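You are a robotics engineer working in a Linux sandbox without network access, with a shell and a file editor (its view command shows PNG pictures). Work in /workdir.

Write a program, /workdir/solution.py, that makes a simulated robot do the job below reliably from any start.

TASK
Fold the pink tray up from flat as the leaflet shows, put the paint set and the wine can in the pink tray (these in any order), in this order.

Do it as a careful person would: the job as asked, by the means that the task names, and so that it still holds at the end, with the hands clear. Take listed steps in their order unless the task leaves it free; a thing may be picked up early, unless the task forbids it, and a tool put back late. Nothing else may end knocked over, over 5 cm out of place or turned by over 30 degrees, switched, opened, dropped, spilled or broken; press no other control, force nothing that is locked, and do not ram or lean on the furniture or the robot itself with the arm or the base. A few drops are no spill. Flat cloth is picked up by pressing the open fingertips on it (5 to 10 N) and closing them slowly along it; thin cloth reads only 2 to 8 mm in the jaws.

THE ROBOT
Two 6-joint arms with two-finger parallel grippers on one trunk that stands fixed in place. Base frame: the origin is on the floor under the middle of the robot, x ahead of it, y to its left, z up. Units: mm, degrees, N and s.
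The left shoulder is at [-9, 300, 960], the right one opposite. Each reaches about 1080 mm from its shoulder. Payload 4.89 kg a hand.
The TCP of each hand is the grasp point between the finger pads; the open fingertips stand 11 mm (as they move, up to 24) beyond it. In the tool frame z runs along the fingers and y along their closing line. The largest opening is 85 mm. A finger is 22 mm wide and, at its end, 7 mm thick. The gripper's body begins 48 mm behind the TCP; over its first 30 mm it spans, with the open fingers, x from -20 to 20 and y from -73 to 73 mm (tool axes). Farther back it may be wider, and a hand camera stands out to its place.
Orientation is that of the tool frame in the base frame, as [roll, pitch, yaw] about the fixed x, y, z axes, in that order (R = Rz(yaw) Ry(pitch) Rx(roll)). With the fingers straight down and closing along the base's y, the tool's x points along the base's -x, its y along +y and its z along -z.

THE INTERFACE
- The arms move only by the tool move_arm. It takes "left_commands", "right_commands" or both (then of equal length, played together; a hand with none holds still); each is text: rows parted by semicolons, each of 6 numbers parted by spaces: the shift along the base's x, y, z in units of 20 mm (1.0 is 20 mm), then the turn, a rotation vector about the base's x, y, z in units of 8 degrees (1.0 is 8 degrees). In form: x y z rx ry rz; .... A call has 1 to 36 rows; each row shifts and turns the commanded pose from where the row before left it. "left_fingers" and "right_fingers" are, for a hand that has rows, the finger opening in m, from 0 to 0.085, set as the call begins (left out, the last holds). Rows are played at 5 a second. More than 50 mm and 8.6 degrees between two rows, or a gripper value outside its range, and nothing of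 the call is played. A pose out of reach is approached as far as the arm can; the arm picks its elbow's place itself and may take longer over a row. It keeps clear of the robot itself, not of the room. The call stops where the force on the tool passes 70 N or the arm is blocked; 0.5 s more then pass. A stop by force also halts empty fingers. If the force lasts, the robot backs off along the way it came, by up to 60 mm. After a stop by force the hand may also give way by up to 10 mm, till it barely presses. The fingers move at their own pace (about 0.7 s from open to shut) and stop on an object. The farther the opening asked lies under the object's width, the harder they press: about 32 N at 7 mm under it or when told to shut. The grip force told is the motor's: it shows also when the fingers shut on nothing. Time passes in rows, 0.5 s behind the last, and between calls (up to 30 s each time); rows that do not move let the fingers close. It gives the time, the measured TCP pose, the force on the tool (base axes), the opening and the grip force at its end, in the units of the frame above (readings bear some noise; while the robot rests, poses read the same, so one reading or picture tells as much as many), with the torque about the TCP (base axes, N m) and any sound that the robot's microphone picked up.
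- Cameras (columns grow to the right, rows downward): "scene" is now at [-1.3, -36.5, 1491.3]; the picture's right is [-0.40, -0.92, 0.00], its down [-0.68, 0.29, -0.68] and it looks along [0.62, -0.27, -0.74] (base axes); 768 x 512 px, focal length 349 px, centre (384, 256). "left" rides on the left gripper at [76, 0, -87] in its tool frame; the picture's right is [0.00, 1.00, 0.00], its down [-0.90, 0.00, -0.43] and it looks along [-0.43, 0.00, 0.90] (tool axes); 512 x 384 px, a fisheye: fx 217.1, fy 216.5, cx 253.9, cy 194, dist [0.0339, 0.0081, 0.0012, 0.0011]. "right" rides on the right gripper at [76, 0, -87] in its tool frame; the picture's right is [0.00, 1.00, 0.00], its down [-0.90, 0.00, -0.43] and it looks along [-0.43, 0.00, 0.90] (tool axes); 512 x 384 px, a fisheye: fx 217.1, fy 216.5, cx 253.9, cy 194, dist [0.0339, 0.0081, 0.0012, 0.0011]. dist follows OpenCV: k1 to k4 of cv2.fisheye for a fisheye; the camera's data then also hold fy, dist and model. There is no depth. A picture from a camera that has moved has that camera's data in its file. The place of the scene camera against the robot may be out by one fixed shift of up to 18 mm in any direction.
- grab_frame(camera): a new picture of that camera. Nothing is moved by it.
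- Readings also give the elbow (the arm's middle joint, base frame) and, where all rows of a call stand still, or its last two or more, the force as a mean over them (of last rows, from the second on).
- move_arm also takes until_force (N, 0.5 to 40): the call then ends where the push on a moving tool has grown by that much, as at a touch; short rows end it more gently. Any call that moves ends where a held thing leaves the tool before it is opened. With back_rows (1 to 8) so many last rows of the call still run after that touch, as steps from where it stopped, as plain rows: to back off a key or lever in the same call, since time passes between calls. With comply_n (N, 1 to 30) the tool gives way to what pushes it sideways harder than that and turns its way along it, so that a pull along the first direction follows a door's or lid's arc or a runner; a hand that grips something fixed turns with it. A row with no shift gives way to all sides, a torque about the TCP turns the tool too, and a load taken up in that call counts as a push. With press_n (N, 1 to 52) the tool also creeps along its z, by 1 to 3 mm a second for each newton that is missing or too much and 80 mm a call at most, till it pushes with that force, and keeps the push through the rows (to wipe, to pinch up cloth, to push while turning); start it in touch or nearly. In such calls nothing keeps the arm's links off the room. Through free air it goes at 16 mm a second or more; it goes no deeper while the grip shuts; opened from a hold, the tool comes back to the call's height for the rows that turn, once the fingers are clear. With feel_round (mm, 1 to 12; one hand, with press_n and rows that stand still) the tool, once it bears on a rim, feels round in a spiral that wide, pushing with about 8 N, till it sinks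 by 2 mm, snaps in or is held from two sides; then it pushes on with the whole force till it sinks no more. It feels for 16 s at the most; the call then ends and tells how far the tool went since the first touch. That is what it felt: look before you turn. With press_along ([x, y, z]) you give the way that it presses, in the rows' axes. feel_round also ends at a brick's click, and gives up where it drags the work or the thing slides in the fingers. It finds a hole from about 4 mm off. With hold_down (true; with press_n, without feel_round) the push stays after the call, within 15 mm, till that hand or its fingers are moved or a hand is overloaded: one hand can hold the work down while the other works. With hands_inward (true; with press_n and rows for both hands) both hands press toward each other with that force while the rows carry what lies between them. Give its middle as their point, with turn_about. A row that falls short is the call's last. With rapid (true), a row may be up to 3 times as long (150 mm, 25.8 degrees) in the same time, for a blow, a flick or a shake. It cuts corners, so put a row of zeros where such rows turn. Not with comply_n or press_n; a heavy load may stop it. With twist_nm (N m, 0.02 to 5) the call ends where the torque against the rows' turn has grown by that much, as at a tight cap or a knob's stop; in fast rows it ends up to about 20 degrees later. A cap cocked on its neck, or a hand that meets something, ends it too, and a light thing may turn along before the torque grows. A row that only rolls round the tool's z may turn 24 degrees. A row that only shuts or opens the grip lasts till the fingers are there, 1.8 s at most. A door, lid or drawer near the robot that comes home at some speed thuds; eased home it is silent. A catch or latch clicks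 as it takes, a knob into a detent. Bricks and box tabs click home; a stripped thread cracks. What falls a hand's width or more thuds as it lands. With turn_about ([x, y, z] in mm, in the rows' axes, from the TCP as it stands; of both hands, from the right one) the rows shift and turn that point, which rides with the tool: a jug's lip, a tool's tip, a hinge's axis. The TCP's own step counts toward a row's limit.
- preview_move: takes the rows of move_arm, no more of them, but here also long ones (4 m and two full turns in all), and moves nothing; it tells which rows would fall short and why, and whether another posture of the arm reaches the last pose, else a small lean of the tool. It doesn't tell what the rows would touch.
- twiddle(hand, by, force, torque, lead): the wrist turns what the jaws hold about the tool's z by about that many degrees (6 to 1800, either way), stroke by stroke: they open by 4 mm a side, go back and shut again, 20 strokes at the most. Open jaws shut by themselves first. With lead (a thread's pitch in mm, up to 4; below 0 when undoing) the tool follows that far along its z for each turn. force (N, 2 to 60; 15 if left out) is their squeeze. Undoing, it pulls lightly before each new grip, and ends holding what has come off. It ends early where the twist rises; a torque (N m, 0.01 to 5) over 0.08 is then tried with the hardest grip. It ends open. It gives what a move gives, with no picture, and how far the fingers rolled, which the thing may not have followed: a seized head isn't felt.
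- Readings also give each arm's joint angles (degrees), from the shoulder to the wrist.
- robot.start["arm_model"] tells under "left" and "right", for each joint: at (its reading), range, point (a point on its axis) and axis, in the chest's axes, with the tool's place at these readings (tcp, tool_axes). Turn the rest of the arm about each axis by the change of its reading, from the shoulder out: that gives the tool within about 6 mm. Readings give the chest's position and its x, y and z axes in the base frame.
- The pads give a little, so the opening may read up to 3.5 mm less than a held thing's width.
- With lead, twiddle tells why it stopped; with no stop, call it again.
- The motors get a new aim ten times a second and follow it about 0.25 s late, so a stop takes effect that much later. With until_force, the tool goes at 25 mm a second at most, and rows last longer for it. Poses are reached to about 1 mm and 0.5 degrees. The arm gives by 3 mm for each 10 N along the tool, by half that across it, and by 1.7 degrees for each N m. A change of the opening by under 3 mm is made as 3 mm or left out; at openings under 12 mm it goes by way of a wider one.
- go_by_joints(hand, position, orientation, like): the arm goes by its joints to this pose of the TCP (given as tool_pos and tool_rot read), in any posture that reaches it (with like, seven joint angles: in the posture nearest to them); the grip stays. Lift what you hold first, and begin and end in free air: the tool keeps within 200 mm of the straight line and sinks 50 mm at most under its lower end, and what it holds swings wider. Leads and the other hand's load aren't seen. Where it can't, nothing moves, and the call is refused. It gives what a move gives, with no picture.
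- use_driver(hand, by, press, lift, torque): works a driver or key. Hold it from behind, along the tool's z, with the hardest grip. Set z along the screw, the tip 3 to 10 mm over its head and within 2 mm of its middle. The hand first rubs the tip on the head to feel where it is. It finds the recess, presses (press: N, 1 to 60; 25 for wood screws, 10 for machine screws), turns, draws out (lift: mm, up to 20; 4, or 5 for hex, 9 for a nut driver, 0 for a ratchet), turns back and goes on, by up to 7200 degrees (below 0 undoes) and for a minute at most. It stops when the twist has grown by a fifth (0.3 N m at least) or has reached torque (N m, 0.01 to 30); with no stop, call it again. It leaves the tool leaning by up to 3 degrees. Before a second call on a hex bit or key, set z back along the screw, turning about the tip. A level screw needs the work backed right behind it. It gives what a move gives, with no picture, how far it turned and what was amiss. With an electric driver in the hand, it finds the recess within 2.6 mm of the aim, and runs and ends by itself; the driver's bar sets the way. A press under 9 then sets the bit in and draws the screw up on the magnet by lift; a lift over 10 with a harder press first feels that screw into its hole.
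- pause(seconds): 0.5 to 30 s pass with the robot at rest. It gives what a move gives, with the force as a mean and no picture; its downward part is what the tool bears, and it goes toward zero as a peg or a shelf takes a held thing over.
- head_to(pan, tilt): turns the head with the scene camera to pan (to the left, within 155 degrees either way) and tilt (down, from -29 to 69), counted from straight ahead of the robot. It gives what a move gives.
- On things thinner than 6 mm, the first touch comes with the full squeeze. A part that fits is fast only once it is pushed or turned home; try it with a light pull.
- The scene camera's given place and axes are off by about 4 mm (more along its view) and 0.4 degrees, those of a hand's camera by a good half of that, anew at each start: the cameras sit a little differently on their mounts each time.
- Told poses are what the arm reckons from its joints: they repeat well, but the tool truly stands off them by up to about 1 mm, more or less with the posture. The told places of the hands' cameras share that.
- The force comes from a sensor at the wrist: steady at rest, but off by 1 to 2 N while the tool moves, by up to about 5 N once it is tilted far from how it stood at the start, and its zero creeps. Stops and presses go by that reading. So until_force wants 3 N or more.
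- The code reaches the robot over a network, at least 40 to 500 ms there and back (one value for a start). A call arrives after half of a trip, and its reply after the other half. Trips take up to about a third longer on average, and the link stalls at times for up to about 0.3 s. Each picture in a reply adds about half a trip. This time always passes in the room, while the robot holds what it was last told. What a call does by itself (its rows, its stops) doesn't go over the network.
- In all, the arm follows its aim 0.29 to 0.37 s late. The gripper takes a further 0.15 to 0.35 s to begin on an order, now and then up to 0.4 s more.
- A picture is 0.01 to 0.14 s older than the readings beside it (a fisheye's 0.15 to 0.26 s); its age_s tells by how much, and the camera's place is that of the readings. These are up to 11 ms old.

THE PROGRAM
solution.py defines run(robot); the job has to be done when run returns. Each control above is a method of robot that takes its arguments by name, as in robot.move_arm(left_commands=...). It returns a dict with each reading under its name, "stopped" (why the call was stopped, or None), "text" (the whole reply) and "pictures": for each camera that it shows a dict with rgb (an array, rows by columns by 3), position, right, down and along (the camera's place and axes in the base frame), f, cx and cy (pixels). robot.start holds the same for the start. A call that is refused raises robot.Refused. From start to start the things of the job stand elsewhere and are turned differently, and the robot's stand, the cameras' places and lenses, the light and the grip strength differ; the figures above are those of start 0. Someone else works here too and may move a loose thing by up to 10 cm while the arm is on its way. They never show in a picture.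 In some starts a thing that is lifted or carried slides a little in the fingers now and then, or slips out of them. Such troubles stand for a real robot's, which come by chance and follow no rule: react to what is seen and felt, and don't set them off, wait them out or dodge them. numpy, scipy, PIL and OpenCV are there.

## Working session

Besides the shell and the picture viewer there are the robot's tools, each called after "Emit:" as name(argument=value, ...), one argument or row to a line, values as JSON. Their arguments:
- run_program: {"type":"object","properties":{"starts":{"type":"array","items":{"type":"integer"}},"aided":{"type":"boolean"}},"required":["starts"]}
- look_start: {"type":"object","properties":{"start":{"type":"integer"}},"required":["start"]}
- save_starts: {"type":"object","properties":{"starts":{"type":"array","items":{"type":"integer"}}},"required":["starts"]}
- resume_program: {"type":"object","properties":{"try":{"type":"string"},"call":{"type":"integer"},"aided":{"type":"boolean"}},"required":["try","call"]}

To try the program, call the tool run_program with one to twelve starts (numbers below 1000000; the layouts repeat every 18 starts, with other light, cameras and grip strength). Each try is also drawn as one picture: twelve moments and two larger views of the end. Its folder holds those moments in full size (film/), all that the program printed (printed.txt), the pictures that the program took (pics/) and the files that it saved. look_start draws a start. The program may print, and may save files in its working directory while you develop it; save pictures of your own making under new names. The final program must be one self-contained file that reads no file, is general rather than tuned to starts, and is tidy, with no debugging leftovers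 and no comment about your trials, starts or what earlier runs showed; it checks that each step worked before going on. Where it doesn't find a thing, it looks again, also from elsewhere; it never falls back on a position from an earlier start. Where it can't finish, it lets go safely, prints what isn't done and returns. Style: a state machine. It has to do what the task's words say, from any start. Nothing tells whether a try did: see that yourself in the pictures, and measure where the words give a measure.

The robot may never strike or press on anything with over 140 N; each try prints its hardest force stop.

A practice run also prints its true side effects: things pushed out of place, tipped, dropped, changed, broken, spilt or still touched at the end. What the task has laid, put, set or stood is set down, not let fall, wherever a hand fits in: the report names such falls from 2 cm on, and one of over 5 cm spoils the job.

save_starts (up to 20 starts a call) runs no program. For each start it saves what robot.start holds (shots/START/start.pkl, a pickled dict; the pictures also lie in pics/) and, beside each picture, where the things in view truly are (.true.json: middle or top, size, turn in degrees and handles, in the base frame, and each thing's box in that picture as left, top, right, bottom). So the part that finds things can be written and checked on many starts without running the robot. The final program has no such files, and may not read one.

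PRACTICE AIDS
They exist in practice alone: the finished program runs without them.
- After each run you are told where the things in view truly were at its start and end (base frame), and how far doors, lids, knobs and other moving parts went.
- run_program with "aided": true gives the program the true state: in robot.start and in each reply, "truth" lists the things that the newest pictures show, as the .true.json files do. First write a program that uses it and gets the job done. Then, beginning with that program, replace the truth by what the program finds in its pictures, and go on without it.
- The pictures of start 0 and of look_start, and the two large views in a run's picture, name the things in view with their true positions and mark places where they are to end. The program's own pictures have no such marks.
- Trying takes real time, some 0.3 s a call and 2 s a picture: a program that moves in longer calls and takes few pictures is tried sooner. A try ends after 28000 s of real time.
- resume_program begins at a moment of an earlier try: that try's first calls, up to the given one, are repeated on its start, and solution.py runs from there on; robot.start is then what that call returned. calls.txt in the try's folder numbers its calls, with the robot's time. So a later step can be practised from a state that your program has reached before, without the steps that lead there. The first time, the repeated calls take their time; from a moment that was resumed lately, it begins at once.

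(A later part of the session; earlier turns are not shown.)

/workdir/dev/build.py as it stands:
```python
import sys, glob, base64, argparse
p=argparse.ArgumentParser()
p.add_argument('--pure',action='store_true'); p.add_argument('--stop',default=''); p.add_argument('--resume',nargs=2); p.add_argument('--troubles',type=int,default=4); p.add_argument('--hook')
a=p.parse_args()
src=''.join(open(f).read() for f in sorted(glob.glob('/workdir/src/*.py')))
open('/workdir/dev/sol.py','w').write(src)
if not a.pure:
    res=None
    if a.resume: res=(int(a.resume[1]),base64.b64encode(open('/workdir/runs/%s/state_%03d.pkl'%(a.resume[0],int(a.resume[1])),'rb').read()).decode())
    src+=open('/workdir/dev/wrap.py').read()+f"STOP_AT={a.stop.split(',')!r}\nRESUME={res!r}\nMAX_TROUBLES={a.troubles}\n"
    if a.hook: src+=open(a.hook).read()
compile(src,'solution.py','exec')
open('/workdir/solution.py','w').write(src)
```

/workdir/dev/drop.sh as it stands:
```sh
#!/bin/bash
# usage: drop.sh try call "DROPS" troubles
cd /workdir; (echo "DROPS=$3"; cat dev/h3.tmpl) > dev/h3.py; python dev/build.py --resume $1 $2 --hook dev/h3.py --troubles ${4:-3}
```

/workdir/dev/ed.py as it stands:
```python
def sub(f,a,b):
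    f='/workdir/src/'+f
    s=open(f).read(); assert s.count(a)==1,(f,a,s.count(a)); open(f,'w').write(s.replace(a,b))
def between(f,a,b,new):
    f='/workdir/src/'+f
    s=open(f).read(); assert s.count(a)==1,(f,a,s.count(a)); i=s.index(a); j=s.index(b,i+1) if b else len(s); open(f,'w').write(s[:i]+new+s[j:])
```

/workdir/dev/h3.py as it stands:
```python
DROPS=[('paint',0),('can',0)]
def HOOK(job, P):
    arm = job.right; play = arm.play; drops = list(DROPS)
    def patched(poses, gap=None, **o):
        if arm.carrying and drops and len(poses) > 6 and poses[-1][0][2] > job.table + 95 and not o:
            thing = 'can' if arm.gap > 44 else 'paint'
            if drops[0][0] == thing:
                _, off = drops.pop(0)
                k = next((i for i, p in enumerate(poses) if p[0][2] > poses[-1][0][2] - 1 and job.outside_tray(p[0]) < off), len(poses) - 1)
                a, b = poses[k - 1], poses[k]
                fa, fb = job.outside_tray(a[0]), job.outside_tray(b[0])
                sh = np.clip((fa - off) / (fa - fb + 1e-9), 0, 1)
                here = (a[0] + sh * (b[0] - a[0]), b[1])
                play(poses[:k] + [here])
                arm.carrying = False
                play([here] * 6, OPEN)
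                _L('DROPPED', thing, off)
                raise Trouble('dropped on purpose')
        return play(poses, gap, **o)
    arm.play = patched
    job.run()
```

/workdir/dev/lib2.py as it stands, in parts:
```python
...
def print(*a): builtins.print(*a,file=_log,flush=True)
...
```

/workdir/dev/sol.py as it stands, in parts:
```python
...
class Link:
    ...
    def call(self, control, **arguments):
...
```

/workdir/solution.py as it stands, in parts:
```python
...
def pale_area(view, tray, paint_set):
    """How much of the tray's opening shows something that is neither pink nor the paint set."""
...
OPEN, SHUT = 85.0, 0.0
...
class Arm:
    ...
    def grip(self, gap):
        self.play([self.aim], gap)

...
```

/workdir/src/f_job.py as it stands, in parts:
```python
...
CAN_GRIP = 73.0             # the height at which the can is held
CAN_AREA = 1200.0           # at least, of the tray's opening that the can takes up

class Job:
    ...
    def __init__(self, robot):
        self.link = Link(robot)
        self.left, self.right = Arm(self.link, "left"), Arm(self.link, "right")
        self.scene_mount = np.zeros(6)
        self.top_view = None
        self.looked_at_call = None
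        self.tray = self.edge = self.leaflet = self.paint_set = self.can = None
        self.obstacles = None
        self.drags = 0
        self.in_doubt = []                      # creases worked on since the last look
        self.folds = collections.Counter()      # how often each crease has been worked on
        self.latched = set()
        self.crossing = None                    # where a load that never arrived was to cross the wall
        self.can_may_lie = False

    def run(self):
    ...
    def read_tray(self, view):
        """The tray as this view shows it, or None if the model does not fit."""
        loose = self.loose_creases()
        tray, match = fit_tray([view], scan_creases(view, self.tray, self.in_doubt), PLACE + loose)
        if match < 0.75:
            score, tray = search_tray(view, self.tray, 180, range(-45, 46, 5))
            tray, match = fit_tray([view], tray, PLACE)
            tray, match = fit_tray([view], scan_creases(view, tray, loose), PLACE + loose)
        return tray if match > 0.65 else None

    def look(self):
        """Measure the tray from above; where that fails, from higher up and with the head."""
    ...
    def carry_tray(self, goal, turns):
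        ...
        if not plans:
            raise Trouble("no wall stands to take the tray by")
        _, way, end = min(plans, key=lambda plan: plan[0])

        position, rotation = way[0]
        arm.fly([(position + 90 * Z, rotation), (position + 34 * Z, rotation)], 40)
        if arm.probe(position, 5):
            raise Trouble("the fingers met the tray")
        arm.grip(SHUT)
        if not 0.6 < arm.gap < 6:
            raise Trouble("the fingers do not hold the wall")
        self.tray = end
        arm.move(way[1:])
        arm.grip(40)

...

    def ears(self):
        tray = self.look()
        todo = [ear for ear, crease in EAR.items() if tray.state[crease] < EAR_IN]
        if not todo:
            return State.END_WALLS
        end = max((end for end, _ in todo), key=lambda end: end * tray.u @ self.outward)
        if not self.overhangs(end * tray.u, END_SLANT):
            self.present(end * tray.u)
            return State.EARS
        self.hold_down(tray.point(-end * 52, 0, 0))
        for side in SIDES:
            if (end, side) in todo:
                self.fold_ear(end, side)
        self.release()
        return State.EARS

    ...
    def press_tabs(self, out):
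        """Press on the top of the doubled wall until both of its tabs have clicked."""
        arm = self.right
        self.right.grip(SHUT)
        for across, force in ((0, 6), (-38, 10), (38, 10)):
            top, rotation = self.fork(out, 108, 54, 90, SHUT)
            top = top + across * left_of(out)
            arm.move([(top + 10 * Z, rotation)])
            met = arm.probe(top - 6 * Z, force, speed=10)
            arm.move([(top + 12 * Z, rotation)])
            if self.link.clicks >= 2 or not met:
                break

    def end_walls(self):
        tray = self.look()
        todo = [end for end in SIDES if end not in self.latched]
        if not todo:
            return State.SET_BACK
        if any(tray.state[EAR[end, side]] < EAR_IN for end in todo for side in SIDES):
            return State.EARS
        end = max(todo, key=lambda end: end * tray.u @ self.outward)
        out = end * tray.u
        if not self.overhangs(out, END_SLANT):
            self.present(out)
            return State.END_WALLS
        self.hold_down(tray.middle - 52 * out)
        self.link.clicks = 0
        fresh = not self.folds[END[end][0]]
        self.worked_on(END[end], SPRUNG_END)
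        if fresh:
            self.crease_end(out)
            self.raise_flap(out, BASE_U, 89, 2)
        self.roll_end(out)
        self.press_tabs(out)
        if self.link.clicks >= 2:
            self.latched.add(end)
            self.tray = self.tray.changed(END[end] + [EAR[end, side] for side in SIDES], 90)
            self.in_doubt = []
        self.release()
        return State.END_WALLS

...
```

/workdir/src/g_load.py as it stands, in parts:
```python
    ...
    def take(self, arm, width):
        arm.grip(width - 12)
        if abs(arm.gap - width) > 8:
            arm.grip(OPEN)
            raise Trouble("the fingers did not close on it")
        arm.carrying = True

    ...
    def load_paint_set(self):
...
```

```bash
cd /workdir; dev/drop.sh 035_start104 208 "[('paint',0),('paint',25),('paint',-30),('can',0),('can',60)]" 10; cat > dev/show.sh <<'EOF'
#!/bin/bash
grep -E 'DROPPED|moved|TROUBLE|PAINT|CAN |FALLEN|PALE|STATE|take|Error|line' /workdir/runs/$1/log.txt | sed -E 's/TRUTH moved (paint set|wine can) \[[^]]*\] ->/\1/; s/\.0([],\) ]|$)/\1/g; s/ +/ /g; s/ [0-9.]+s / /; s/ after call.*//; s/ F \[.*\] g/ g/' | cut -c1-110 | awk '/^ (paint set|wine can)/{last=$0; next} {if(last){print last; last=""} print}'
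EOF
chmod +x dev/show.sh
```

```text
(no output)
```

Emit:
resume_program(
  try="035_start104",
  call=208,
  aided=true,
)

```text
start 104: the program ran to its end; ended at 689 s after 69 calls; force stops 0; side effects: none; picture: runs/037_start104/film.png
truly, at the start (base frame, mm): pink tray middle [664.0, -141.0, 741.0], turned -5.0 degrees; paint set middle [390.0, -216.0, 758.0], turned 73.0 degrees; pink tray inside top [664.0, -137.0, 742.0], turned -5.0 degrees; wine can middle [1076.0, -131.0, 787.0], turned -112.0 degrees; pink tray front wall middle [655.0, -238.0, 741.0], turned to -0.0 degrees (shut 90.0, open 0.0); pink tray right front ear middle [795.0, -249.0, 741.0], turned to -0.0 degrees (shut 90.0, open 0.0); leaflet middle [722.0, 179.0, 873.0], turned -17.0 degrees; pink tray left back ear middle [533.0, -33.0, 741.0], turned to -0.0 degrees (shut 90.0, open 0.0); pink tray left front ear middle [516.0, -223.0, 741.0], turned to -0.0 degrees (shut 90.0, open 0.0); pink tray back wall middle [673.0, -44.0, 741.0], turned to -0.0 degrees (shut 90.0, open 0.0); pink tray left outer wall middle [527.0, -129.0, 741.0], turned to 0.0 degrees (shut 90.0, open 0.0); pink tray left wall top middle [499.0, -126.0, 741.0], turned to -0.0 degrees (shut 90.0, open 0.0); pink tray left inner wall middle [471.0, -123.0, 741.0], turned to -0.0 degrees (shut 90.0, open 0.0); pink tray right outer wall middle [800.0, -154.0, 741.0], turned to 0.0 degrees (shut 90.0, open 0.0); pink tray right wall top middle [828.0, -156.0, 741.0], turned to -0.0 degrees (shut 90.0, open 0.0); pink tray right inner wall middle [856.0, -159.0, 741.0], turned to -0.0 degrees (shut 90.0, open 0.0)
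truly, at the end (base frame, mm): pink tray middle [660.0, -165.0, 741.0], turned 87.0 degrees; paint set middle [635.0, -218.0, 783.0], turned 51.0 degrees; pink tray inside top [656.0, -165.0, 742.0], turned 87.0 degrees; wine can middle [663.0, -114.0, 789.0], turned -101.0 degrees; pink tray left wall top middle [654.0, -274.0, 793.0], turned to 88.7 degrees (shut 90.0, open 0.0); pink tray left outer wall middle [654.0, -276.0, 767.0], turned to 89.5 degrees (shut 90.0, open 0.0); pink tray left inner wall middle [655.0, -271.0, 767.0], turned to 90.5 degrees (shut 90.0, open 0.0); pink tray front wall middle [731.0, -169.0, 767.0], turned to 89.4 degrees (shut 90.0, open 0.0); pink tray back wall middle [589.0, -162.0, 767.0], turned to 90.1 degrees (shut 90.0, open 0.0); pink tray right wall top middle [666.0, -57.0, 793.0], turned to 88.9 degrees (shut 90.0, open 0.0); pink tray right inner wall middle [666.0, -60.0, 767.0], turned to 90.3 degrees (shut 90.0, open 0.0); pink tray right front ear middle [705.0, -59.0, 766.0], turned to 89.6 degrees (shut 90.0, open 0.0); pink tray right outer wall middle [666.0, -55.0, 767.0], turned to 89.5 degrees (shut 90.0, open 0.0); pink tray right back ear middle [627.0, -55.0, 765.0], turned to 89.6 degrees (shut 90.0, open 0.0); leaflet middle [722.0, 179.0, 873.0], turned -17.0 degrees
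truly, parts that move: pink tray front wall turns from 90 (shut) to 0 (open) degrees: -0 at the start, -0 to 89.4 on the way, 89.4 at the end; pink tray right front ear turns from 90 (shut) to 0 (open) degrees: -0 at the start, -0 to 89.6 on the way, 89.6 at the end; pink tray left back ear turns from 90 (shut) to 0 (open) degrees: -0 at the start, -0 to 89.6 on the way, 89.6 at the end; pink tray left front ear turns from 90 (shut) to 0 (open) degrees: -0 at the start, -0 to -0 on the way, -0 at the end; pink tray back wall turns from 90 (shut) to 0 (open) degrees: -0 at the start, -0 to 90.3 on the way, 90.1 at the end; pink tray left outer wall turns from 90 (shut) to 0 (open) degrees: 0 at the start, 0 to 89.5 on the way, 89.5 at the end; pink tray left wall top turns from 90 (shut) to 0 (open) degrees: -0 at the start, -0 to 88.7 on the way, 88.7 at the end; pink tray left inner wall turns from 90 (shut) to 0 (open) degrees: -0 at the start, -0 to 90.6 on the way, 90.5 at the end
While trying to put the paint set in the tray: dropped on purpose.
While trying to put the paint set in the tray: dropped on purpose.
While trying to put the paint set in the tray: the fingers did not close on it.
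The tray is folded and loaded.
```

```bash
cd /workdir; dev/show.sh 037_start104
```

```text
STATE load_paint_set
 PAINT None true ([390, -216, 758], 73)
 PAINT ([389, -216, 741], 72) true ([390, -216, 758], 73)
 PAINT ([388, -216, 741], 72) true ([390, -216, 758], 73)
 #217 t558 take/grip/patched r 1 [388.2, -215.7, 769.6] [-180, 0, -108] g 34.7 j6 -60 
 paint set [620, -197, 797] yaw 34 tilt 56
DROPPED paint 0
TROUBLE dropped on purpose
STATE load_paint_set
 PAINT ([628, -205, 741], 45) true ([620, -197, 797], 34)
 PAINT ([635, -177, 741], 279) true ([620, -197, 797], 34)
 CAN [1077, -128, 741] true ([1076, -131, 787], -112)
 #228 t582 take_off_wall/fly/patched r 7 [599.3, -197.7, 875.7] [180, 0, -150] g 85.1 j6 -21 
 #229 t585 take_off_wall/probe/patched r 11 [599.1, -197.5, 820.8] [180, 0, -150] g 85.1 j6 -21 
 #230 t587 take/grip/patched r 1 [599.2, -197.5, 821] [180, 0, -150] g 35.2 j6 -21 
 paint set [630, -180, 787] yaw 29 tilt 37
 #231 t589 take_off_wall/move/patched r 5 [598.6, -197.6, 872.9] [180, 0, -150] g 35.2 j6 -21 
 paint set [630, -180, 839] yaw 30 tilt 37
 #232 t592 take_off_wall/move/patched r 6 [598.9, -197.5, 873.1] [180, 0, -150] g 85.1 j6 -21 
 paint set [625, -216, 786] yaw 45 tilt 37
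DROPPED paint 25
TROUBLE dropped on purpose
STATE load_paint_set
 PAINT ([632, -223, 741], 48) true ([625, -216, 786], 45)
 PAINT ([627, -208, 741], 243) true ([625, -216, 786], 45)
 CAN [1077, -128, 741] true ([1076, -131, 787], -112)
 PAINT ([637, -212, 741], 51) true ([625, -216, 786], 45)
 PAINT ([639, -212, 741], 54) true ([625, -216, 786], 45)
 #245 t616 take/grip/patched r 1 [639.4, -211.7, 769.4] [-180, 0, -126] g 45.1 j6 -47 
 paint set [635, -219, 787] yaw 51 tilt 28
 #246 t618 take/grip/patched r 1 [639.4, -211.7, 769.4] [-180, 0, -126] g 84.8 j6 -47 
 paint set [634, -218, 783] yaw 51 tilt 30
TROUBLE the fingers did not close on it
STATE load_paint_set
 PAINT ([642, -223, 741], 57) true ([634, -218, 783], 51)
STATE load_can
 PAINT ([642, -223, 741], 57) true ([634, -218, 783], 51)
 PALE 0
 CAN [1077, -131, 741] true ([1076, -131, 787], -112)
 CAN [1077, -130, 741] true ([1076, -131, 787], -112)
 #257 t640 take/grip/patched r 1 [1078.2, -130, 814.2] [180, 49, -165] g 52.8 j6 -5 
 wine can [994, -154, 790] yaw -112 tilt 0
 #259 t645 set_down/probe/patched r 8 [996.5, -153.1, 814.4] [180, 49, -165] g 52.8 j6 -6 STOP stopped in row 
STATE load_can
 PAINT ([642, -222, 741], 57) true ([634, -218, 783], 51)
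 PALE 0
 CAN [995, -153, 741] true ([994, -154, 787], -112)
 CAN [995, -153, 741] true ([994, -154, 787], -112)
 #269 t668 take/grip/patched r 1 [994.7, -152.7, 813.4] [-180, 19, -164] g 52.8 j6 -8 
 wine can [663, -113, 815] yaw -101 tilt 0
 #272 t679 set_down/probe/patched r 17 [663.6, -113.2, 815.1] [-180, 19, -153] g 52.8 j6 -12 STOP stopped in r
 wine can [663, -114, 789] yaw -101 tilt 0
STATE load_can
 PAINT ([642, -222, 741], 54) true ([635, -218, 783], 51)
 PALE 2556
```

```bash
cd /workdir; sed -i "s/if arm.carrying and drops and len(poses) > 6/if arm.carrying and drops and job.crossing and len(poses) > 6/" dev/h3.tmpl; sed -i "s/PAINT|CAN |FALLEN|PALE|STATE|take|/PAINT|CAN |FALLEN|PALE|STATE|take\/grip|/; s/| cut -c1-110/| sed -E 's\/.*take.grip.* g \/ took \/' | cut -c1-110/" dev/show.sh; dev/drop.sh 035_start104 208 "[('paint',0),('paint',25),('paint',12),('can',0),('can',60)]" 10
```

```text
(no output)
```

Emit:
resume_program(
  try="035_start104",
  call=208,
  aided=true,
)

```text
start 104: the program ran to its end; ended at 822 s after 131 calls; force stops 0; side effects: paint set was let fall 4 cm into its place; picture: runs/038_start104/film.png
truly, at the start (base frame, mm): pink tray middle [664.0, -141.0, 741.0], turned -5.0 degrees; paint set middle [390.0, -216.0, 758.0], turned 73.0 degrees; pink tray inside top [664.0, -137.0, 742.0], turned -5.0 degrees; wine can middle [1076.0, -131.0, 787.0], turned -112.0 degrees; pink tray front wall middle [655.0, -238.0, 741.0], turned to -0.0 degrees (shut 90.0, open 0.0); pink tray right front ear middle [795.0, -249.0, 741.0], turned to -0.0 degrees (shut 90.0, open 0.0); leaflet middle [722.0, 179.0, 873.0], turned -17.0 degrees; pink tray left back ear middle [533.0, -33.0, 741.0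], turned to -0.0 degrees (shut 90.0, open 0.0); pink tray left front ear middle [516.0, -223.0, 741.0], turned to -0.0 degrees (shut 90.0, open 0.0); pink tray back wall middle [673.0, -44.0, 741.0], turned to -0.0 degrees (shut 90.0, open 0.0); pink tray left outer wall middle [527.0, -129.0, 741.0], turned to 0.0 degrees (shut 90.0, open 0.0); pink tray left wall top middle [499.0, -126.0, 741.0], turned to -0.0 degrees (shut 90.0, open 0.0); pink tray left inner wall middle [471.0, -123.0, 741.0], turned to -0.0 degrees (shut 90.0, open 0.0); pink tray right outer wall middle [800.0, -154.0, 741.0], turned to 0.0 degrees (shut 90.0, open 0.0); pink tray right wall top middle [828.0, -156.0, 741.0], turned to -0.0 degrees (shut 90.0, open 0.0); pink tray right inner wall middle [856.0, -159.0, 741.0], turned to -0.0 degrees (shut 90.0, open 0.0)
truly, at the end (base frame, mm): pink tray middle [680.0, -159.0, 741.0], turned 92.0 degrees; paint set middle [554.0, -197.0, 791.0], turned 4.0 degrees; pink tray inside top [676.0, -160.0, 742.0], turned 92.0 degrees; wine can middle [1076.0, -131.0, 787.0], turned -112.0 degrees; pink tray left wall top middle [684.0, -268.0, 793.0], turned to 88.7 degrees (shut 90.0, open 0.0); pink tray left outer wall middle [684.0, -270.0, 767.0], turned to 89.5 degrees (shut 90.0, open 0.0); pink tray left inner wall middle [683.0, -265.0, 768.0], turned to 90.5 degrees (shut 90.0, open 0.0); pink tray back wall middle [609.0, -162.0, 767.0], turned to 90.1 degrees (shut 90.0, open 0.0); pink tray front wall middle [751.0, -157.0, 767.0], turned to 89.4 degrees (shut 90.0, open 0.0); pink tray right wall top middle [676.0, -51.0, 793.0], turned to 88.9 degrees (shut 90.0, open 0.0); pink tray right inner wall middle [676.0, -54.0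, 768.0], turned to 90.3 degrees (shut 90.0, open 0.0); pink tray right back ear middle [636.0, -52.0, 765.0], turned to 89.6 degrees (shut 90.0, open 0.0); pink tray right outer wall middle [676.0, -48.0, 767.0], turned to 89.5 degrees (shut 90.0, open 0.0); pink tray right front ear middle [715.0, -49.0, 766.0], turned to 89.6 degrees (shut 90.0, open 0.0); leaflet middle [722.0, 179.0, 873.0], turned -17.0 degrees
truly, parts that move: pink tray front wall turns from 90 (shut) to 0 (open) degrees: -0 at the start, -0 to 89.4 on the way, 89.4 at the end; pink tray right front ear turns from 90 (shut) to 0 (open) degrees: -0 at the start, -0 to 89.6 on the way, 89.6 at the end; pink tray left back ear turns from 90 (shut) to 0 (open) degrees: -0 at the start, -0 to 89.6 on the way, 89.6 at the end; pink tray left front ear turns from 90 (shut) to 0 (open) degrees: -0 at the start, -0 to -0 on the way, -0 at the end; pink tray back wall turns from 90 (shut) to 0 (open) degrees: -0 at the start, -0 to 90.1 on the way, 90.1 at the end; pink tray left outer wall turns from 90 (shut) to 0 (open) degrees: 0 at the start, 0 to 89.5 on the way, 89.5 at the end; pink tray left wall top turns from 90 (shut) to 0 (open) degrees: -0 at the start, -0 to 88.7 on the way, 88.7 at the end; pink tray left inner wall turns from 90 (shut) to 0 (open) degrees: -0 at the start, -0 to 90.6 on the way, 90.5 at the end
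While trying to put the paint set in the tray: dropped on purpose.
While trying to put the paint set in the tray: dropped on purpose.
While trying to put the paint set in the tray: dropped on purpose.
While trying to put the paint set in the tray: the paint set is no longer there.
While trying to put the paint set in the tray: the paint set is no longer there.
While trying to put the paint set in the tray: the paint set is no longer there.
While trying to put the paint set in the tray: the paint set is no longer there.
While trying to put the paint set in the tray: the paint set is no longer there.
While trying to put the paint set in the tray: the paint set is no longer there.
While trying to put the paint set in the tray: the paint set is no longer there.
Not done: put the paint set in the tray; put the wine can in the tray.
```

```bash
cd /workdir; dev/show.sh 038_start104 | tail -n +6
```

```text
 paint set [620, -196, 797] yaw 32 tilt 56
DROPPED paint 0
TROUBLE dropped on purpose
STATE load_paint_set
 PAINT ([627, -204, 741], 45) true ([620, -196, 797], 32)
 PAINT None true ([620, -196, 797], 32)
 PAINT None true ([620, -196, 797], 32)
 CAN [1077, -128, 741] true ([1076, -131, 787], -112)
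 PAINT ([605, -190, 741], 15) true ([620, -196, 797], 32)
 CAN [1076, -131, 741] true ([1076, -131, 787], -112)
 took 35.2 j6 -20 
 paint set [530, -188, 854] yaw 28 tilt 42
 #234 t610 set_down/probe/patched r 36 [496, -206.3, 818.5] [-180, 0, -150] g 35.2 j6 -20 STOP stopped in row 
 paint set [508, -200, 758] yaw 28 tilt 0
STATE load_paint_set
 PAINT None true ([508, -200, 758], 28)
 PAINT ([506, -199, 741], 30) true ([508, -200, 758], 28)
 CAN [1077, -128, 741] true ([1076, -131, 787], -112)
 PAINT ([506, -199, 741], 27) true ([508, -200, 758], 28)
 PAINT ([507, -199, 741], 27) true ([508, -200, 758], 28)
 took 35.2 j6 -16 
 paint set [566, -198, 785] yaw 18 tilt 35
DROPPED paint 25
TROUBLE dropped on purpose
STATE load_paint_set
 PAINT ([585, -217, 741], 159) true ([566, -198, 785], 18)
 PAINT ([574, -205, 741], 9) true ([566, -198, 785], 18)
 CAN [1077, -128, 741] true ([1076, -131, 787], -112)
 took 35.2 j6 -2 
 paint set [483, -204, 822] yaw 12 tilt 40
 #263 t672 set_down/probe/patched r 36 [508.3, -198.6, 848.9] [-180, 0, -168] g 34.7 j6 -1 STOP stopped in row
 paint set [499, -199, 758] yaw 13 tilt 0
STATE load_paint_set
 PAINT None true ([499, -199, 758], 13)
 PAINT ([498, -199, 741], 15) true ([499, -199, 758], 13)
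 CAN [1077, -128, 741] true ([1076, -131, 787], -112)
 PAINT ([497, -199, 741], 12) true ([499, -199, 758], 13)
 PAINT ([498, -198, 741], 12) true ([499, -199, 758], 13)
 took 35.2 j6 -1 
 paint set [554, -197, 791] yaw 4 tilt 90
DROPPED paint 12
TROUBLE dropped on purpose
STATE load_paint_set
 PAINT None true ([554, -197, 791], 4)
 PAINT ([550, -201, 741], 339) true ([554, -197, 791], 4)
 CAN [1077, -128, 741] true ([1076, -131, 787], -112)
 PAINT None true ([554, -197, 791], 4)
TROUBLE the paint set is no longer there
STATE load_paint_set
 PAINT None true ([554, -197, 791], 4)
 PAINT ([551, -203, 741], 333) true ([554, -197, 791], 4)
 CAN [1077, -128, 741] true ([1076, -131, 787], -112)
 PAINT None true ([554, -197, 791], 4)
TROUBLE the paint set is no longer there
STATE load_paint_set
 PAINT None true ([554, -197, 791], 4)
 PAINT ([550, -203, 741], 342) true ([554, -197, 791], 4)
 CAN [1077, -128, 741] true ([1076, -131, 787], -112)
 PAINT None true ([554, -197, 791], 4)
TROUBLE the paint set is no longer there
STATE load_paint_set
 PAINT None true ([554, -197, 791], 4)
 PAINT ([550, -203, 741], 342) true ([554, -197, 791], 4)
 CAN [1077, -128, 741] true ([1076, -131, 787], -112)
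 PAINT None true ([554, -197, 791], 4)
TROUBLE the paint set is no longer there
STATE load_paint_set
 PAINT None true ([554, -197, 791], 4)
 PAINT ([550, -203, 741], 342) true ([554, -197, 791], 4)
 CAN [1077, -128, 741] true ([1076, -131, 787], -112)
 PAINT None true ([554, -197, 791], 4)
TROUBLE the paint set is no longer there
STATE load_paint_set
 PAINT None true ([554, -197, 791], 4)
 PAINT ([550, -203, 741], 342) true ([554, -197, 791], 4)
 CAN [1077, -128, 741] true ([1076, -131, 787], -112)
 PAINT None true ([554, -197, 791], 4)
TROUBLE the paint set is no longer there
STATE load_paint_set
 PAINT None true ([554, -197, 791], 4)
 PAINT ([550, -201, 741], 339) true ([554, -197, 791], 4)
 CAN [1077, -128, 741] true ([1076, -131, 787], -112)
 PAINT None true ([554, -197, 791], 4)
TROUBLE the paint set is no longer there
```

```bash
cd /workdir; dev/drop.sh 035_start104 208 "[('can',60),('can',0),('can',10)]" 6
```

```text
(no output)
```

Emit:
resume_program(
  try="035_start104",
  call=208,
  aided=true,
)

```text
start 104: the program ran to its end; ended at 650 s after 46 calls; force stops 0; side effects: kit wine was dropped, not set down; wine can was let fall 10 cm into its place; picture: runs/039_start104/film.png
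truly, at the start (base frame, mm): pink tray middle [664.0, -141.0, 741.0], turned -5.0 degrees; paint set middle [390.0, -216.0, 758.0], turned 73.0 degrees; pink tray inside top [664.0, -137.0, 742.0], turned -5.0 degrees; wine can middle [1076.0, -131.0, 787.0], turned -112.0 degrees; pink tray front wall middle [655.0, -238.0, 741.0], turned to -0.0 degrees (shut 90.0, open 0.0); pink tray right front ear middle [795.0, -249.0, 741.0], turned to -0.0 degrees (shut 90.0, open 0.0); leaflet middle [722.0, 179.0, 873.0], turned -17.0 degrees; pink tray left back ear middle [533.0, -33.0, 741.0], turned to -0.0 degrees (shut 90.0, open 0.0); pink tray left front ear middle [516.0, -223.0, 741.0], turned to -0.0 degrees (shut 90.0, open 0.0); pink tray back wall middle [673.0, -44.0, 741.0], turned to -0.0 degrees (shut 90.0, open 0.0); pink tray left outer wall middle [527.0, -129.0, 741.0], turned to 0.0 degrees (shut 90.0, open 0.0); pink tray left wall top middle [499.0, -126.0, 741.0], turned to -0.0 degrees (shut 90.0, open 0.0); pink tray left inner wall middle [471.0, -123.0, 741.0], turned to -0.0 degrees (shut 90.0, open 0.0); pink tray right outer wall middle [800.0, -154.0, 741.0], turned to 0.0 degrees (shut 90.0, open 0.0); pink tray right wall top middle [828.0, -156.0, 741.0], turned to -0.0 degrees (shut 90.0, open 0.0); pink tray right inner wall middle [856.0, -159.0, 741.0], turned to -0.0 degrees (shut 90.0, open 0.0)
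truly, at the end (base frame, mm): pink tray middle [673.0, -161.0, 741.0], turned 90.0 degrees; paint set middle [674.0, -192.0, 760.0], turned 0.0 degrees; pink tray inside top [669.0, -161.0, 742.0], turned 90.0 degrees; wine can middle [682.0, -115.0, 769.0], turned -90.0 degrees; pink tray left wall top middle [672.0, -270.0, 793.0], turned to 88.6 degrees (shut 90.0, open 0.0); pink tray left outer wall middle [672.0, -272.0, 767.0], turned to 89.5 degrees (shut 90.0, open 0.0); pink tray left inner wall middle [672.0, -267.0, 768.0], turned to 90.6 degrees (shut 90.0, open 0.0); pink tray front wall middle [744.0, -161.0, 767.0], turned to 89.3 degrees (shut 90.0, open 0.0); pink tray back wall middle [602.0, -161.0, 767.0], turned to 89.9 degrees (shut 90.0, open 0.0); pink tray right wall top middle [673.0, -52.0, 793.0], turned to 88.9 degrees (shut 90.0, open 0.0); pink tray right inner wall middle [673.0, -55.0, 768.0], turned to 90.3 degrees (shut 90.0, open 0.0); pink tray right outer wall middle [673.0, -50.0, 767.0], turned to 89.5 degrees (shut 90.0, open 0.0); pink tray right front ear middle [713.0, -53.0, 766.0], turned to 89.6 degrees (shut 90.0, open 0.0); pink tray right back ear middle [634.0, -52.0, 766.0], turned to 89.6 degrees (shut 90.0, open 0.0); leaflet middle [722.0, 179.0, 873.0], turned -17.0 degrees
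truly, parts that move: pink tray front wall turns from 90 (shut) to 0 (open) degrees: -0 at the start, -0 to 89.3 on the way, 89.3 at the end; pink tray right front ear turns from 90 (shut) to 0 (open) degrees: -0 at the start, -0 to 89.6 on the way, 89.6 at the end; pink tray left back ear turns from 90 (shut) to 0 (open) degrees: -0 at the start, -0 to 89.6 on the way, 89.6 at the end; pink tray left front ear turns from 90 (shut) to 0 (open) degrees: -0 at the start, -0 to -0 on the way, -0 at the end; pink tray back wall turns from 90 (shut) to 0 (open) degrees: -0 at the start, -0 to 89.9 on the way, 89.9 at the end; pink tray left outer wall turns from 90 (shut) to 0 (open) degrees: 0 at the start, 0 to 89.5 on the way, 89.5 at the end; pink tray left wall top turns from 90 (shut) to 0 (open) degrees: -0 at the start, -0 to 88.6 on the way, 88.6 at the end; pink tray left inner wall turns from 90 (shut) to 0 (open) degrees: -0 at the start, -0 to 90.6 on the way, 90.6 at the end
While trying to put the wine can in the tray: dropped on purpose.
While trying to put the wine can in the tray: dropped on purpose.
The tray is folded and loaded.
```

```bash
cd /workdir; dev/show.sh 039_start104 | grep -v PAINT | tail -n +12
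```

```text
 CAN [992, -113, 741] true ([991, -114, 787], -108)
 took 52.8 j6 -8 
 wine can [803, -116, 787] yaw -107 tilt 0
DROPPED can 60
TROUBLE dropped on purpose
STATE load_can
 PALE 0
 FALLEN None true ([803, -116, 787], -107)
 CAN None true ([803, -116, 787], -107)
 CAN [804, -116, 741] true ([803, -116, 787], -107)
 CAN [806, -117, 741] true ([803, -116, 787], -107)
 CAN [804, -115, 741] true ([803, -116, 787], -107)
 took 52.8 j6 -10 
 wine can [682, -115, 769] yaw -90 tilt 90
DROPPED can 0
TROUBLE dropped on purpose
STATE load_can
 PALE 2268
```

```bash
cd /workdir; dev/drop.sh 035_start104 208 "[('can',14),('can',40)]" 6
```

```text
(no output)
```

Emit:
resume_program(
  try="035_start104",
  call=208,
  aided=true,
)

```text
start 104: the program ran to its end; ended at 790 s after 114 calls; force stops 0; side effects: none; picture: runs/040_start104/film.png
truly, at the start (base frame, mm): pink tray middle [664.0, -141.0, 741.0], turned -5.0 degrees; paint set middle [390.0, -216.0, 758.0], turned 73.0 degrees; pink tray inside top [664.0, -137.0, 742.0], turned -5.0 degrees; wine can middle [1076.0, -131.0, 787.0], turned -112.0 degrees; pink tray front wall middle [655.0, -238.0, 741.0], turned to -0.0 degrees (shut 90.0, open 0.0); pink tray right front ear middle [795.0, -249.0, 741.0], turned to -0.0 degrees (shut 90.0, open 0.0); leaflet middle [722.0, 179.0, 873.0], turned -17.0 degrees; pink tray left back ear middle [533.0, -33.0, 741.0], turned to -0.0 degrees (shut 90.0, open 0.0); pink tray left front ear middle [516.0, -223.0, 741.0], turned to -0.0 degrees (shut 90.0, open 0.0); pink tray back wall middle [673.0, -44.0, 741.0], turned to -0.0 degrees (shut 90.0, open 0.0); pink tray left outer wall middle [527.0, -129.0, 741.0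], turned to 0.0 degrees (shut 90.0, open 0.0); pink tray left wall top middle [499.0, -126.0, 741.0], turned to -0.0 degrees (shut 90.0, open 0.0); pink tray left inner wall middle [471.0, -123.0, 741.0], turned to -0.0 degrees (shut 90.0, open 0.0); pink tray right outer wall middle [800.0, -154.0, 741.0], turned to 0.0 degrees (shut 90.0, open 0.0); pink tray right wall top middle [828.0, -156.0, 741.0], turned to -0.0 degrees (shut 90.0, open 0.0); pink tray right inner wall middle [856.0, -159.0, 741.0], turned to -0.0 degrees (shut 90.0, open 0.0)
truly, at the end (base frame, mm): pink tray middle [672.0, -161.0, 741.0], turned 90.0 degrees; paint set middle [674.0, -192.0, 760.0], turned 0.0 degrees; pink tray inside top [668.0, -161.0, 742.0], turned 90.0 degrees; wine can middle [638.0, -114.0, 792.0], turned -104.0 degrees; pink tray back wall middle [601.0, -161.0, 767.0], turned to 89.7 degrees (shut 90.0, open 0.0); pink tray left wall top middle [672.0, -270.0, 793.0], turned to 88.7 degrees (shut 90.0, open 0.0); pink tray right wall top middle [673.0, -52.0, 793.0], turned to 88.9 degrees (shut 90.0, open 0.0); pink tray left inner wall middle [672.0, -267.0, 767.0], turned to 90.5 degrees (shut 90.0, open 0.0); pink tray left outer wall middle [672.0, -272.0, 767.0], turned to 89.5 degrees (shut 90.0, open 0.0); pink tray right inner wall middle [673.0, -55.0, 767.0], turned to 90.3 degrees (shut 90.0, open 0.0); pink tray right outer wall middle [673.0, -50.0, 767.0], turned to 89.5 degrees (shut 90.0, open 0.0); pink tray front wall middle [743.0, -161.0, 767.0], turned to 90.5 degrees (shut 90.0, open 0.0); leaflet middle [722.0, 179.0, 873.0], turned -17.0 degrees
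truly, parts that move: pink tray front wall turns from 90 (shut) to 0 (open) degrees: -0 at the start, -0 to 90.5 on the way, 90.5 at the end; pink tray right front ear turns from 90 (shut) to 0 (open) degrees: -0 at the start, -0 to 89.6 on the way, 89.6 at the end; pink tray left back ear turns from 90 (shut) to 0 (open) degrees: -0 at the start, -0 to 89.6 on the way, 89.6 at the end; pink tray left front ear turns from 90 (shut) to 0 (open) degrees: -0 at the start, -0 to 89.6 on the way, 89.6 at the end; pink tray back wall turns from 90 (shut) to 0 (open) degrees: -0 at the start, -0 to 89.9 on the way, 89.7 at the end; pink tray left outer wall turns from 90 (shut) to 0 (open) degrees: 0 at the start, 0 to 89.5 on the way, 89.5 at the end; pink tray left wall top turns from 90 (shut) to 0 (open) degrees: -0 at the start, -0 to 88.7 on the way, 88.7 at the end; pink tray left inner wall turns from 90 (shut) to 0 (open) degrees: -0 at the start, -0 to 90.6 on the way, 90.5 at the end
While trying to put the wine can in the tray: dropped on purpose.
While trying to put the wine can in the tray: dropped on purpose.
While trying to put the wine can in the tray: the can is not to be seen.
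While trying to put the wine can in the tray: the can is not to be seen.
While trying to put the wine can in the tray: the can is not to be seen.
While trying to put the wine can in the tray: the can is not to be seen.
```

```bash
cd /workdir; dev/show.sh 040_start104 | grep -v PAINT | tail -n +12
```

```text
 CAN [992, -113, 741] true ([991, -114, 787], -108)
 took 52.8 j6 -8 
 wine can [814, -115, 767] yaw -90 tilt 90
DROPPED can 14
TROUBLE dropped on purpose
STATE load_can
 PALE 0
 FALLEN ([816, -114, 741], 0) true ([814, -115, 767], -90)
 FALLEN ([817, -113, 741], 0) true ([814, -115, 767], -90)
 took 52.5 j6 13 
 wine can [787, -120, 789] yaw -96 tilt 134
DROPPED can 40
TROUBLE dropped on purpose
STATE load_can
 PALE 0
 FALLEN ([758, -118, 741], -170) true ([787, -120, 789], -96)
 FALLEN ([822, -112, 741], 10) true ([787, -120, 789], -96)
 took 51.2 j6 3 
 wine can [637, -114, 816] yaw -103 tilt 134
 #261 t659 set_down/probe/patched r 17 [672.3, -114.5, 770.8] [-180, 0, 179] g 51.2 j6 16 STOP stopped in row 
 wine can [638, -114, 792] yaw -104 tilt 139
STATE load_can
 PALE 1144
 FALLEN None true ([638, -114, 792], -104)
 CAN None true ([638, -114, 792], -104)
 CAN None true ([638, -114, 792], -104)
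 CAN None true ([638, -114, 792], -104)
 CAN None true ([638, -114, 792], -104)
TROUBLE the can is not to be seen
STATE load_can
 PALE 1152
 FALLEN None true ([638, -114, 792], -104)
 CAN None true ([638, -114, 792], -104)
 CAN None true ([638, -114, 792], -104)
 CAN None true ([638, -114, 792], -104)
 CAN None true ([638, -114, 792], -104)
TROUBLE the can is not to be seen
STATE load_can
 PALE 1128
 FALLEN None true ([638, -114, 792], -104)
 CAN None true ([638, -114, 792], -104)
 CAN None true ([638, -114, 792], -104)
 CAN None true ([638, -114, 792], -104)
 CAN None true ([638, -114, 792], -104)
TROUBLE the can is not to be seen
STATE load_can
 PALE 1132
 FALLEN None true ([638, -114, 792], -104)
 CAN None true ([638, -114, 792], -104)
 CAN None true ([638, -114, 792], -104)
 CAN None true ([638, -114, 792], -104)
 CAN None true ([638, -114, 792], -104)
TROUBLE the can is not to be seen
STATE load_can
 PALE 1152
 FALLEN None true ([638, -114, 792], -104)
 CAN None true ([638, -114, 792], -104)
 CAN None true ([638, -114, 792], -104)
 CAN None true ([638, -114, 792], -104)
 CAN None true ([638, -114, 792], -104)
TROUBLE the can is not to be seen
```

```bash
cd /workdir; sed -i 's/^CAN_AREA = 1200.0           #/CAN_AREA = 700.0            #/' src/f_job.py; grep -n CAN_AREA src/*; python dev/build.py --pure; wc -l solution.py; cat src/g_load.py; awk 'length>118{print FILENAME": "FNR": "length}' solution.py
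```

```text
src/f_job.py:28:CAN_AREA = 700.0            # at least, of the tray's opening that the can takes up
src/g_load.py:201:        if pale_area(self.top_view, self.tray, self.paint_set) > CAN_AREA:
1597 solution.py

    def outside_tray(self, point):
        """How far a point lies outside the tray's base; below 0 within it."""
        offset = point - self.tray.middle
        return max(abs(offset @ self.tray.u) - BASE_U, abs(offset @ self.tray.v) - BASE_V)

    def on_floor(self, u, v):
        return self.tray.point(u, v, 2 * MID_CARD)

    def free_berth(self):
        """The spot on the tray's floor that is farthest from its walls and from the paint set."""
        taken = paint_set_outline(*self.paint_set)

        def room(point):
            return min(-self.outside_tray(point) - 5, np.linalg.norm((taken - point)[:, :2], axis=1).min())

        return max((self.on_floor(u, v) for u in range(-75, 76, 5) for v in sorted(range(-40, 41, 5), key=abs)),
                   key=room)

    def leaflet_points(self):
        return leaflet_face(self.leaflet) if self.leaflet else np.zeros((0, 3))

    def make_way_for(self, arm):
        if arm is self.left:
            self.stand_by()
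        else:
            self.park_left()

    def take(self, arm, width):
        arm.grip(width - 12)
        if abs(arm.gap - width) > 8:
            arm.grip(OPEN)
            raise Trouble("the fingers did not close on it")
        arm.carrying = True

    def set_down(self, arm, position):
        """Lower what is held until it stands, near this position of the TCP."""
        if not arm.probe(position - 14 * Z, 3.5, speed=12):
            raise Trouble("nothing took the weight of the load")
        arm.carrying = False

    def put_in_tray(self, arm, foot, radius, berth, turn):
        """Carry what is held low over the table, then over the wall, and set it down.

        If it meets something on the way down, it goes back to the table beside the tray.
        """
        position, rotation = arm.aim
        final = turned(turn * Z) @ rotation
        goal = berth + turned(turn * Z) @ (position - foot)
        shares = np.linspace(0, 1, 25)[:, None]
        straight = foot + shares * (berth - foot)
        bow = 4 * shares * (1 - shares) * left_of(unit(berth - foot))
        hazards = self.leaflet_points()[::20, :2] if self.leaflet else np.zeros((1, 2))

        def cost(depth):
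            room = np.linalg.norm((straight + depth * bow)[3:-3, None, :2] - hazards, axis=2).min()
            return 0.3 * abs(depth) - min(room, radius + 60)

        track = straight + min(range(-60, 61, 20), key=cost) * bow
        low = [foot] + [point for point in track[1:] if self.outside_tray(point) > radius + 45][::-4][::-1]
        low = [point + position - foot for point in low]
        beside = (np.r_[low[-1][:2], goal[2] + HIGH_CARRY], rotation)
        above = (goal + HIGH_CARRY * Z, final)
        over = low[-1] + shares * (goal - low[-1])
        wall = np.argmin([abs(self.outside_tray(point)) for point in over])
        self.crossing = (arm, over[wall], turned(turn * shares[wall] * Z) @ rotation, low[-1])
        arm.move([(point + LOW_CARRY * Z, None) for point in low] + [beside, above], speed=130)
        self.crossing = None
        if arm.probe(goal + 26 * Z, 5):
            arm.move([above, beside, (low[-1] + 26 * Z, None)], speed=80)
            self.set_down(arm, low[-1])
            raise Trouble("its place in the tray is not free")
        self.set_down(arm, goal)

    def lay_in_tray(self, arm, foot, direction, size, berth):
        """Take a long thing from above by its sides and lay it across the tray."""
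        length, width, height = size
        away = level(bearing(foot - arm.base))
        tilt = next((t for t in range(0, 20, 4) if arm.stretch(foot + 60 * Z, tilted(away, t)) < 805), 20)
        rotation = arm.easiest(foot, tilted(away, tilt), level(direction))
        arm.fly([(foot + (height + 26 + tilt) * Z, rotation)])
        if arm.probe(foot + (29 + tilt / 4) * Z, 5):
            raise Trouble("the fingers came down on something")
        self.take(arm, width)
        turn = wrap(bearing(arm.easiest(berth, -Z, self.tray.v)[:, 0]) - bearing(rotation[:, 0]))
        self.put_in_tray(arm, foot, length / 2, berth, turn)
        arm.grip(width + 20)
        arm.move([(arm.aim[0] + 70 * Z, None)])

    def take_off_wall(self, arm, wall, rotation, beside):
        """Take the paint set where it leans on the wall, and put it back on the table."""
        self.make_way_for(arm)
        arm.fly(arm.rise_to(self.table + 150) + [(wall + 105 * Z, rotation)], OPEN)
        arm.probe(wall + 50 * Z, 5)
        self.take(arm, PAINT_SIZE[1])
        arm.move([(wall + 115 * Z, None), (beside + 115 * Z, None)], speed=80)
        self.set_down(arm, beside)
        arm.grip(OPEN)
        arm.move([(beside + 115 * Z, None)])

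    def locate_paint_set(self):
        """Bring a hand over the paint set, looking until two pictures in a row agree."""
        if self.paint_set is None:
            raise Trouble("the paint set is not to be seen")
        for height in (150, 105, 105, 105):
            foot, direction = self.paint_set
            arm = self.left if foot[1] > 150 else self.right
            self.make_way_for(arm)
            rotation = arm.easiest(foot, -Z, level(direction))
            arm.fly(arm.rise_to(self.table + height) + [(foot + height * Z, rotation)], OPEN)
            self.paint_set = find_paint_set(arm.view(), np.r_[foot[:2], self.table], 130)
            if self.paint_set is None:
                raise Trouble("the paint set is no longer there")
            if height < 150 and norm(self.paint_set[0] - foot) < 8:
                return arm
        raise Trouble("the paint set does not stay in one place")

    def paint_set_is_in(self):
        found = find_paint_set(self.top_view, self.tray.middle, 90)
        if found and max(self.outside_tray(point) for point in paint_set_outline(*found)) < 4:
            self.paint_set = found
            return True
        return False

    def load_paint_set(self):
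        tray = self.look()
        crossing, self.crossing = self.crossing, None
        if self.paint_set_is_in():
            return State.WINE_CAN
        if self.paint_set is None:
            self.search_table()
        if crossing and (self.paint_set is None or self.outside_tray(self.paint_set[0]) < 55):
            self.paint_set = None
            self.take_off_wall(*crossing)
            return State.PAINT_SET
        arm = self.locate_paint_set()
        (foot, direction), self.paint_set = self.paint_set, None
        berth = self.on_floor(math.copysign(PAINT_BERTH, tray.u @ self.outward), 0)
        self.lay_in_tray(arm, foot, direction, PAINT_SIZE, berth)
        return State.PAINT_SET

    def plan_can_grip(self):
        """The arm, the heading and tilt of its fingers, and the TCP's place from the can's foot.

        The can may stand at the very end of an arm's reach, where only the fingertips get to it,
        and the leaflet in the left arm's way.
        """
        face = self.leaflet_points()
        plans = []
        for arm, tilt, swing, short, higher in itertools.product(
                (self.right, self.left), range(10, 68, 3), range(-20, 51, 10), (0, 6, 12, 18, 23, 27, 32), (0, 12)):
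            ahead = level(bearing(self.can - arm.base) + swing)
            grip, axis = (CAN_GRIP + higher) * Z - short * ahead, tilted(ahead, tilt)
            stretch = arm.stretch(self.can + grip, axis)
            if stretch < 815:
                cost = (tilt + 2 * short + 200 * (short > 27) + higher + 0.2 * abs(swing)
                        + max(0, stretch - 790) + 60 * (arm is self.left)
                        + 4 * max(0, 40 - arm.room(self.can + grip, axis, face)))
                plans.append((cost, arm, ahead, tilt, grip))
        if not plans:
            raise Trouble("the can is out of reach")
        return min(plans, key=lambda plan: plan[0])[1:]

    def locate_can(self):
        """Bring a hand before the can, looking until two pictures in a row agree."""
        if self.can is None:
            self.search_table()
        if self.can is None:
            raise Trouble("the can is not to be seen")
        for back, height in ((130, 190), (70, 125), (70, 125), (70, 125)):
            foot = self.can
            arm, ahead, tilt, grip = self.plan_can_grip()
            self.make_way_for(arm)
            rotation = pointing(tilted(ahead, tilt if back < 130 else max(tilt - 15, 25)), -ahead)
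            place = arm.within_reach(foot - back * ahead + height * Z, rotation[:, 2])
            arm.fly(arm.rise_to(place[2]) + [(place, rotation)], OPEN)
            self.can = find_can(arm.view(), np.r_[foot[:2], self.table], 130, self.tray)
            if self.can is None:
                raise Trouble("the can is no longer there")
            if back < 130 and norm(self.can - foot) < 8:
                return arm, ahead, tilt, grip
        raise Trouble("the can does not stay in one place")

    def locate_fallen_can(self):
        """Where the can lies on its side, or None. From straight above, a standing one shows no band."""
        spot = self.tray.middle + 150 * self.edge.along
        for height, reach in ((220, 330), (130, 80)):
            view = self.view_from_above(self.right, spot, height, level(bearing(self.right.base - spot)))
            found = find_fallen_can(view, spot, reach, self.tray)
            if found is None:
                return None
            spot = found[0]
        return found

    def load_can(self):
        """Put the can in the tray; if it is too far off for a full grip, draw it nearer first."""
        self.look()
        self.crossing = None
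        if not self.paint_set_is_in():
            return State.PAINT_SET
        if pale_area(self.top_view, self.tray, self.paint_set) > CAN_AREA:
            return State.DONE
        berth = self.free_berth()
        if self.can_may_lie and (fallen := self.locate_fallen_can()):
            self.lay_in_tray(self.right, *fallen, (CAN_HEIGHT, 2 * CAN_RADIUS, 2 * CAN_RADIUS), berth)
            return State.WINE_CAN

        arm, ahead, tilt, grip = self.locate_can()
        foot, self.can, self.can_may_lie = self.can, None, True
        position = foot + grip
        arm.move([(position - 45 * ahead + 15 * Z, None), (position, None)], speed=50)
        self.take(arm, 2 * CAN_RADIUS)
        if arm is self.right and tilt <= 43 and norm(grip[:2]) < 7:
            self.put_in_tray(arm, foot, CAN_RADIUS, berth, wrap(bearing(berth - arm.base) - bearing(ahead)))
        else:
            draw = 85 * level(bearing(self.right.base - foot))
            arm.move([(position + draw / 12 + 3 * Z, None), (position + draw + 3 * Z, None)], speed=40)
            self.set_down(arm, position + draw)
            self.can, self.can_may_lie = foot + draw, False
        arm.grip(OPEN)
        back = arm.aim[0] - 55 * arm.aim[1][:, 2]
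        arm.move([(back, None), (back + 50 * Z, None)])
        return State.WINE_CAN

    def search_table(self):
        """Look the table over anew; while a thing is missing, from other places as well."""
        self.park_left()
        self.stand_by()
        self.spot_things([self.scene_view(), self.right.view()], 650)
        for shift in (220, -220):
            if self.paint_set is None or self.can is None:
                spot = self.tray.middle + shift * self.edge.along + 60 * self.outward
                self.spot_things([self.view_from_above(self.right, spot, 220, self.outward)], 650)


def run(robot):
    Job(robot).run()
```

```bash
cd /workdir; cat > /tmp/e.py <<'EOF'
from ed import *
sub('f_job.py', '''        self.can_may_lie = False
''', '''        self.can_taken = False                  # since it was last known to stand on the table
''')
sub('g_load.py', '''        if pale_area(self.top_view, self.tray, self.paint_set) > CAN_AREA:
''', '''        if self.can_taken and pale_area(self.top_view, self.tray, self.paint_set) > CAN_AREA:
''')
sub('g_load.py', 'if self.can_may_lie and (fallen', 'if self.can_taken and (fallen')
sub('g_load.py', '''        foot, self.can, self.can_may_lie = self.can, None, True
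''', '''        foot, self.can, self.can_taken = self.can, None, True
''')
sub('g_load.py', '''            self.can, self.can_may_lie = foot + draw, False
''', '''            self.can, self.can_taken = foot + draw, False
''')
sub('g_load.py', '''    def load_paint_set(self):
        tray = self.look()
''', '''    def load_paint_set(self):
        """Lay the paint set in the tray; if it has slipped onto the wall, take it off that first."""
        tray = self.look()
''')
sub('g_load.py', '''    def take(self, arm, width):
''', '''    def take(self, arm, width):
        """Close the fingers on a thing of this width, and check that they hold it."""
''')
sub('f_job.py', '''        self.right.grip(SHUT)
        for across''', '''        arm.grip(SHUT)
        for across''')
sub('f_job.py', '''    def ears(self):
''', '''    def ears(self):
        """Fold in the two ears at the end that is nearer to the table's edge."""
''')
sub('f_job.py', '''    def end_walls(self):
''', '''    def end_walls(self):
        """Fold an end wall up, over its ears and down, till both of its tabs have clicked."""
''')
EOF
cd dev; PYTHONPATH=.:$PYTHONPATH python /tmp/e.py; cd ..; python dev/build.py --pure; python - <<'EOF'
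import ast,re,collections
src=open('/workdir/solution.py').read(); t=ast.parse(src)
words=collections.Counter(re.findall(r'[A-Za-z_]\w*',src))
defs=set()
for n in ast.walk(t):
    if isinstance(n,(ast.FunctionDef,ast.ClassDef)): defs.add(n.name)
    if isinstance(n,ast.Name) and isinstance(n.ctx,ast.Store): defs.add(n.id)
    if isinstance(n,ast.Attribute) and isinstance(n.ctx,ast.Store): defs.add(n.attr)
print('used once:',sorted(d for d in defs if words[d]==1))
for f in ast.walk(t):
    if isinstance(f,ast.FunctionDef):
        st={n.id for n in ast.walk(f) if isinstance(n,ast.Name) and isinstance(n.ctx,ast.Store)}
        ld={n.id for n in ast.walk(f) if isinstance(n,ast.Name) and isinstance(n.ctx,ast.Load)}
        if st-ld-{'_'}: print('unused local',f.name,st-ld-{'_'})
print([l for l in src.splitlines() if re.search(r'open\(|truth|pickle|trial|start \d|layout',l)])
print(max(map(len,src.splitlines())))
EOF
```

```text
used once: []
unused local read_tray {'score'}
[]
116
```

```bash
cd /workdir; sed -i 's/            score, tray = search_tray(view, self.tray, 180, range(-45, 46, 5))/            _, tray = search_tray(view, self.tray, 180, range(-45, 46, 5))/; s/            tray, match = fit_tray(\[view\], tray, PLACE)$/            tray, _ = fit_tray([view], tray, PLACE)/' src/f_job.py; sed -n '/def read_tray/,/def look/p' src/f_job.py; python dev/build.py --pure; md5sum solution.py; tail -4 solution.py
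```

```text
    def read_tray(self, view):
        """The tray as this view shows it, or None if the model does not fit."""
        loose = self.loose_creases()
        tray, match = fit_tray([view], scan_creases(view, self.tray, self.in_doubt), PLACE + loose)
        if match < 0.75:
            _, tray = search_tray(view, self.tray, 180, range(-45, 46, 5))
            tray, _ = fit_tray([view], tray, PLACE)
            tray, match = fit_tray([view], scan_creases(view, tray, loose), PLACE + loose)
        return tray if match > 0.65 else None

    def look(self):
26ae2e590464ebe504368100837509da  solution.py


def run(robot):
    Job(robot).run()
```

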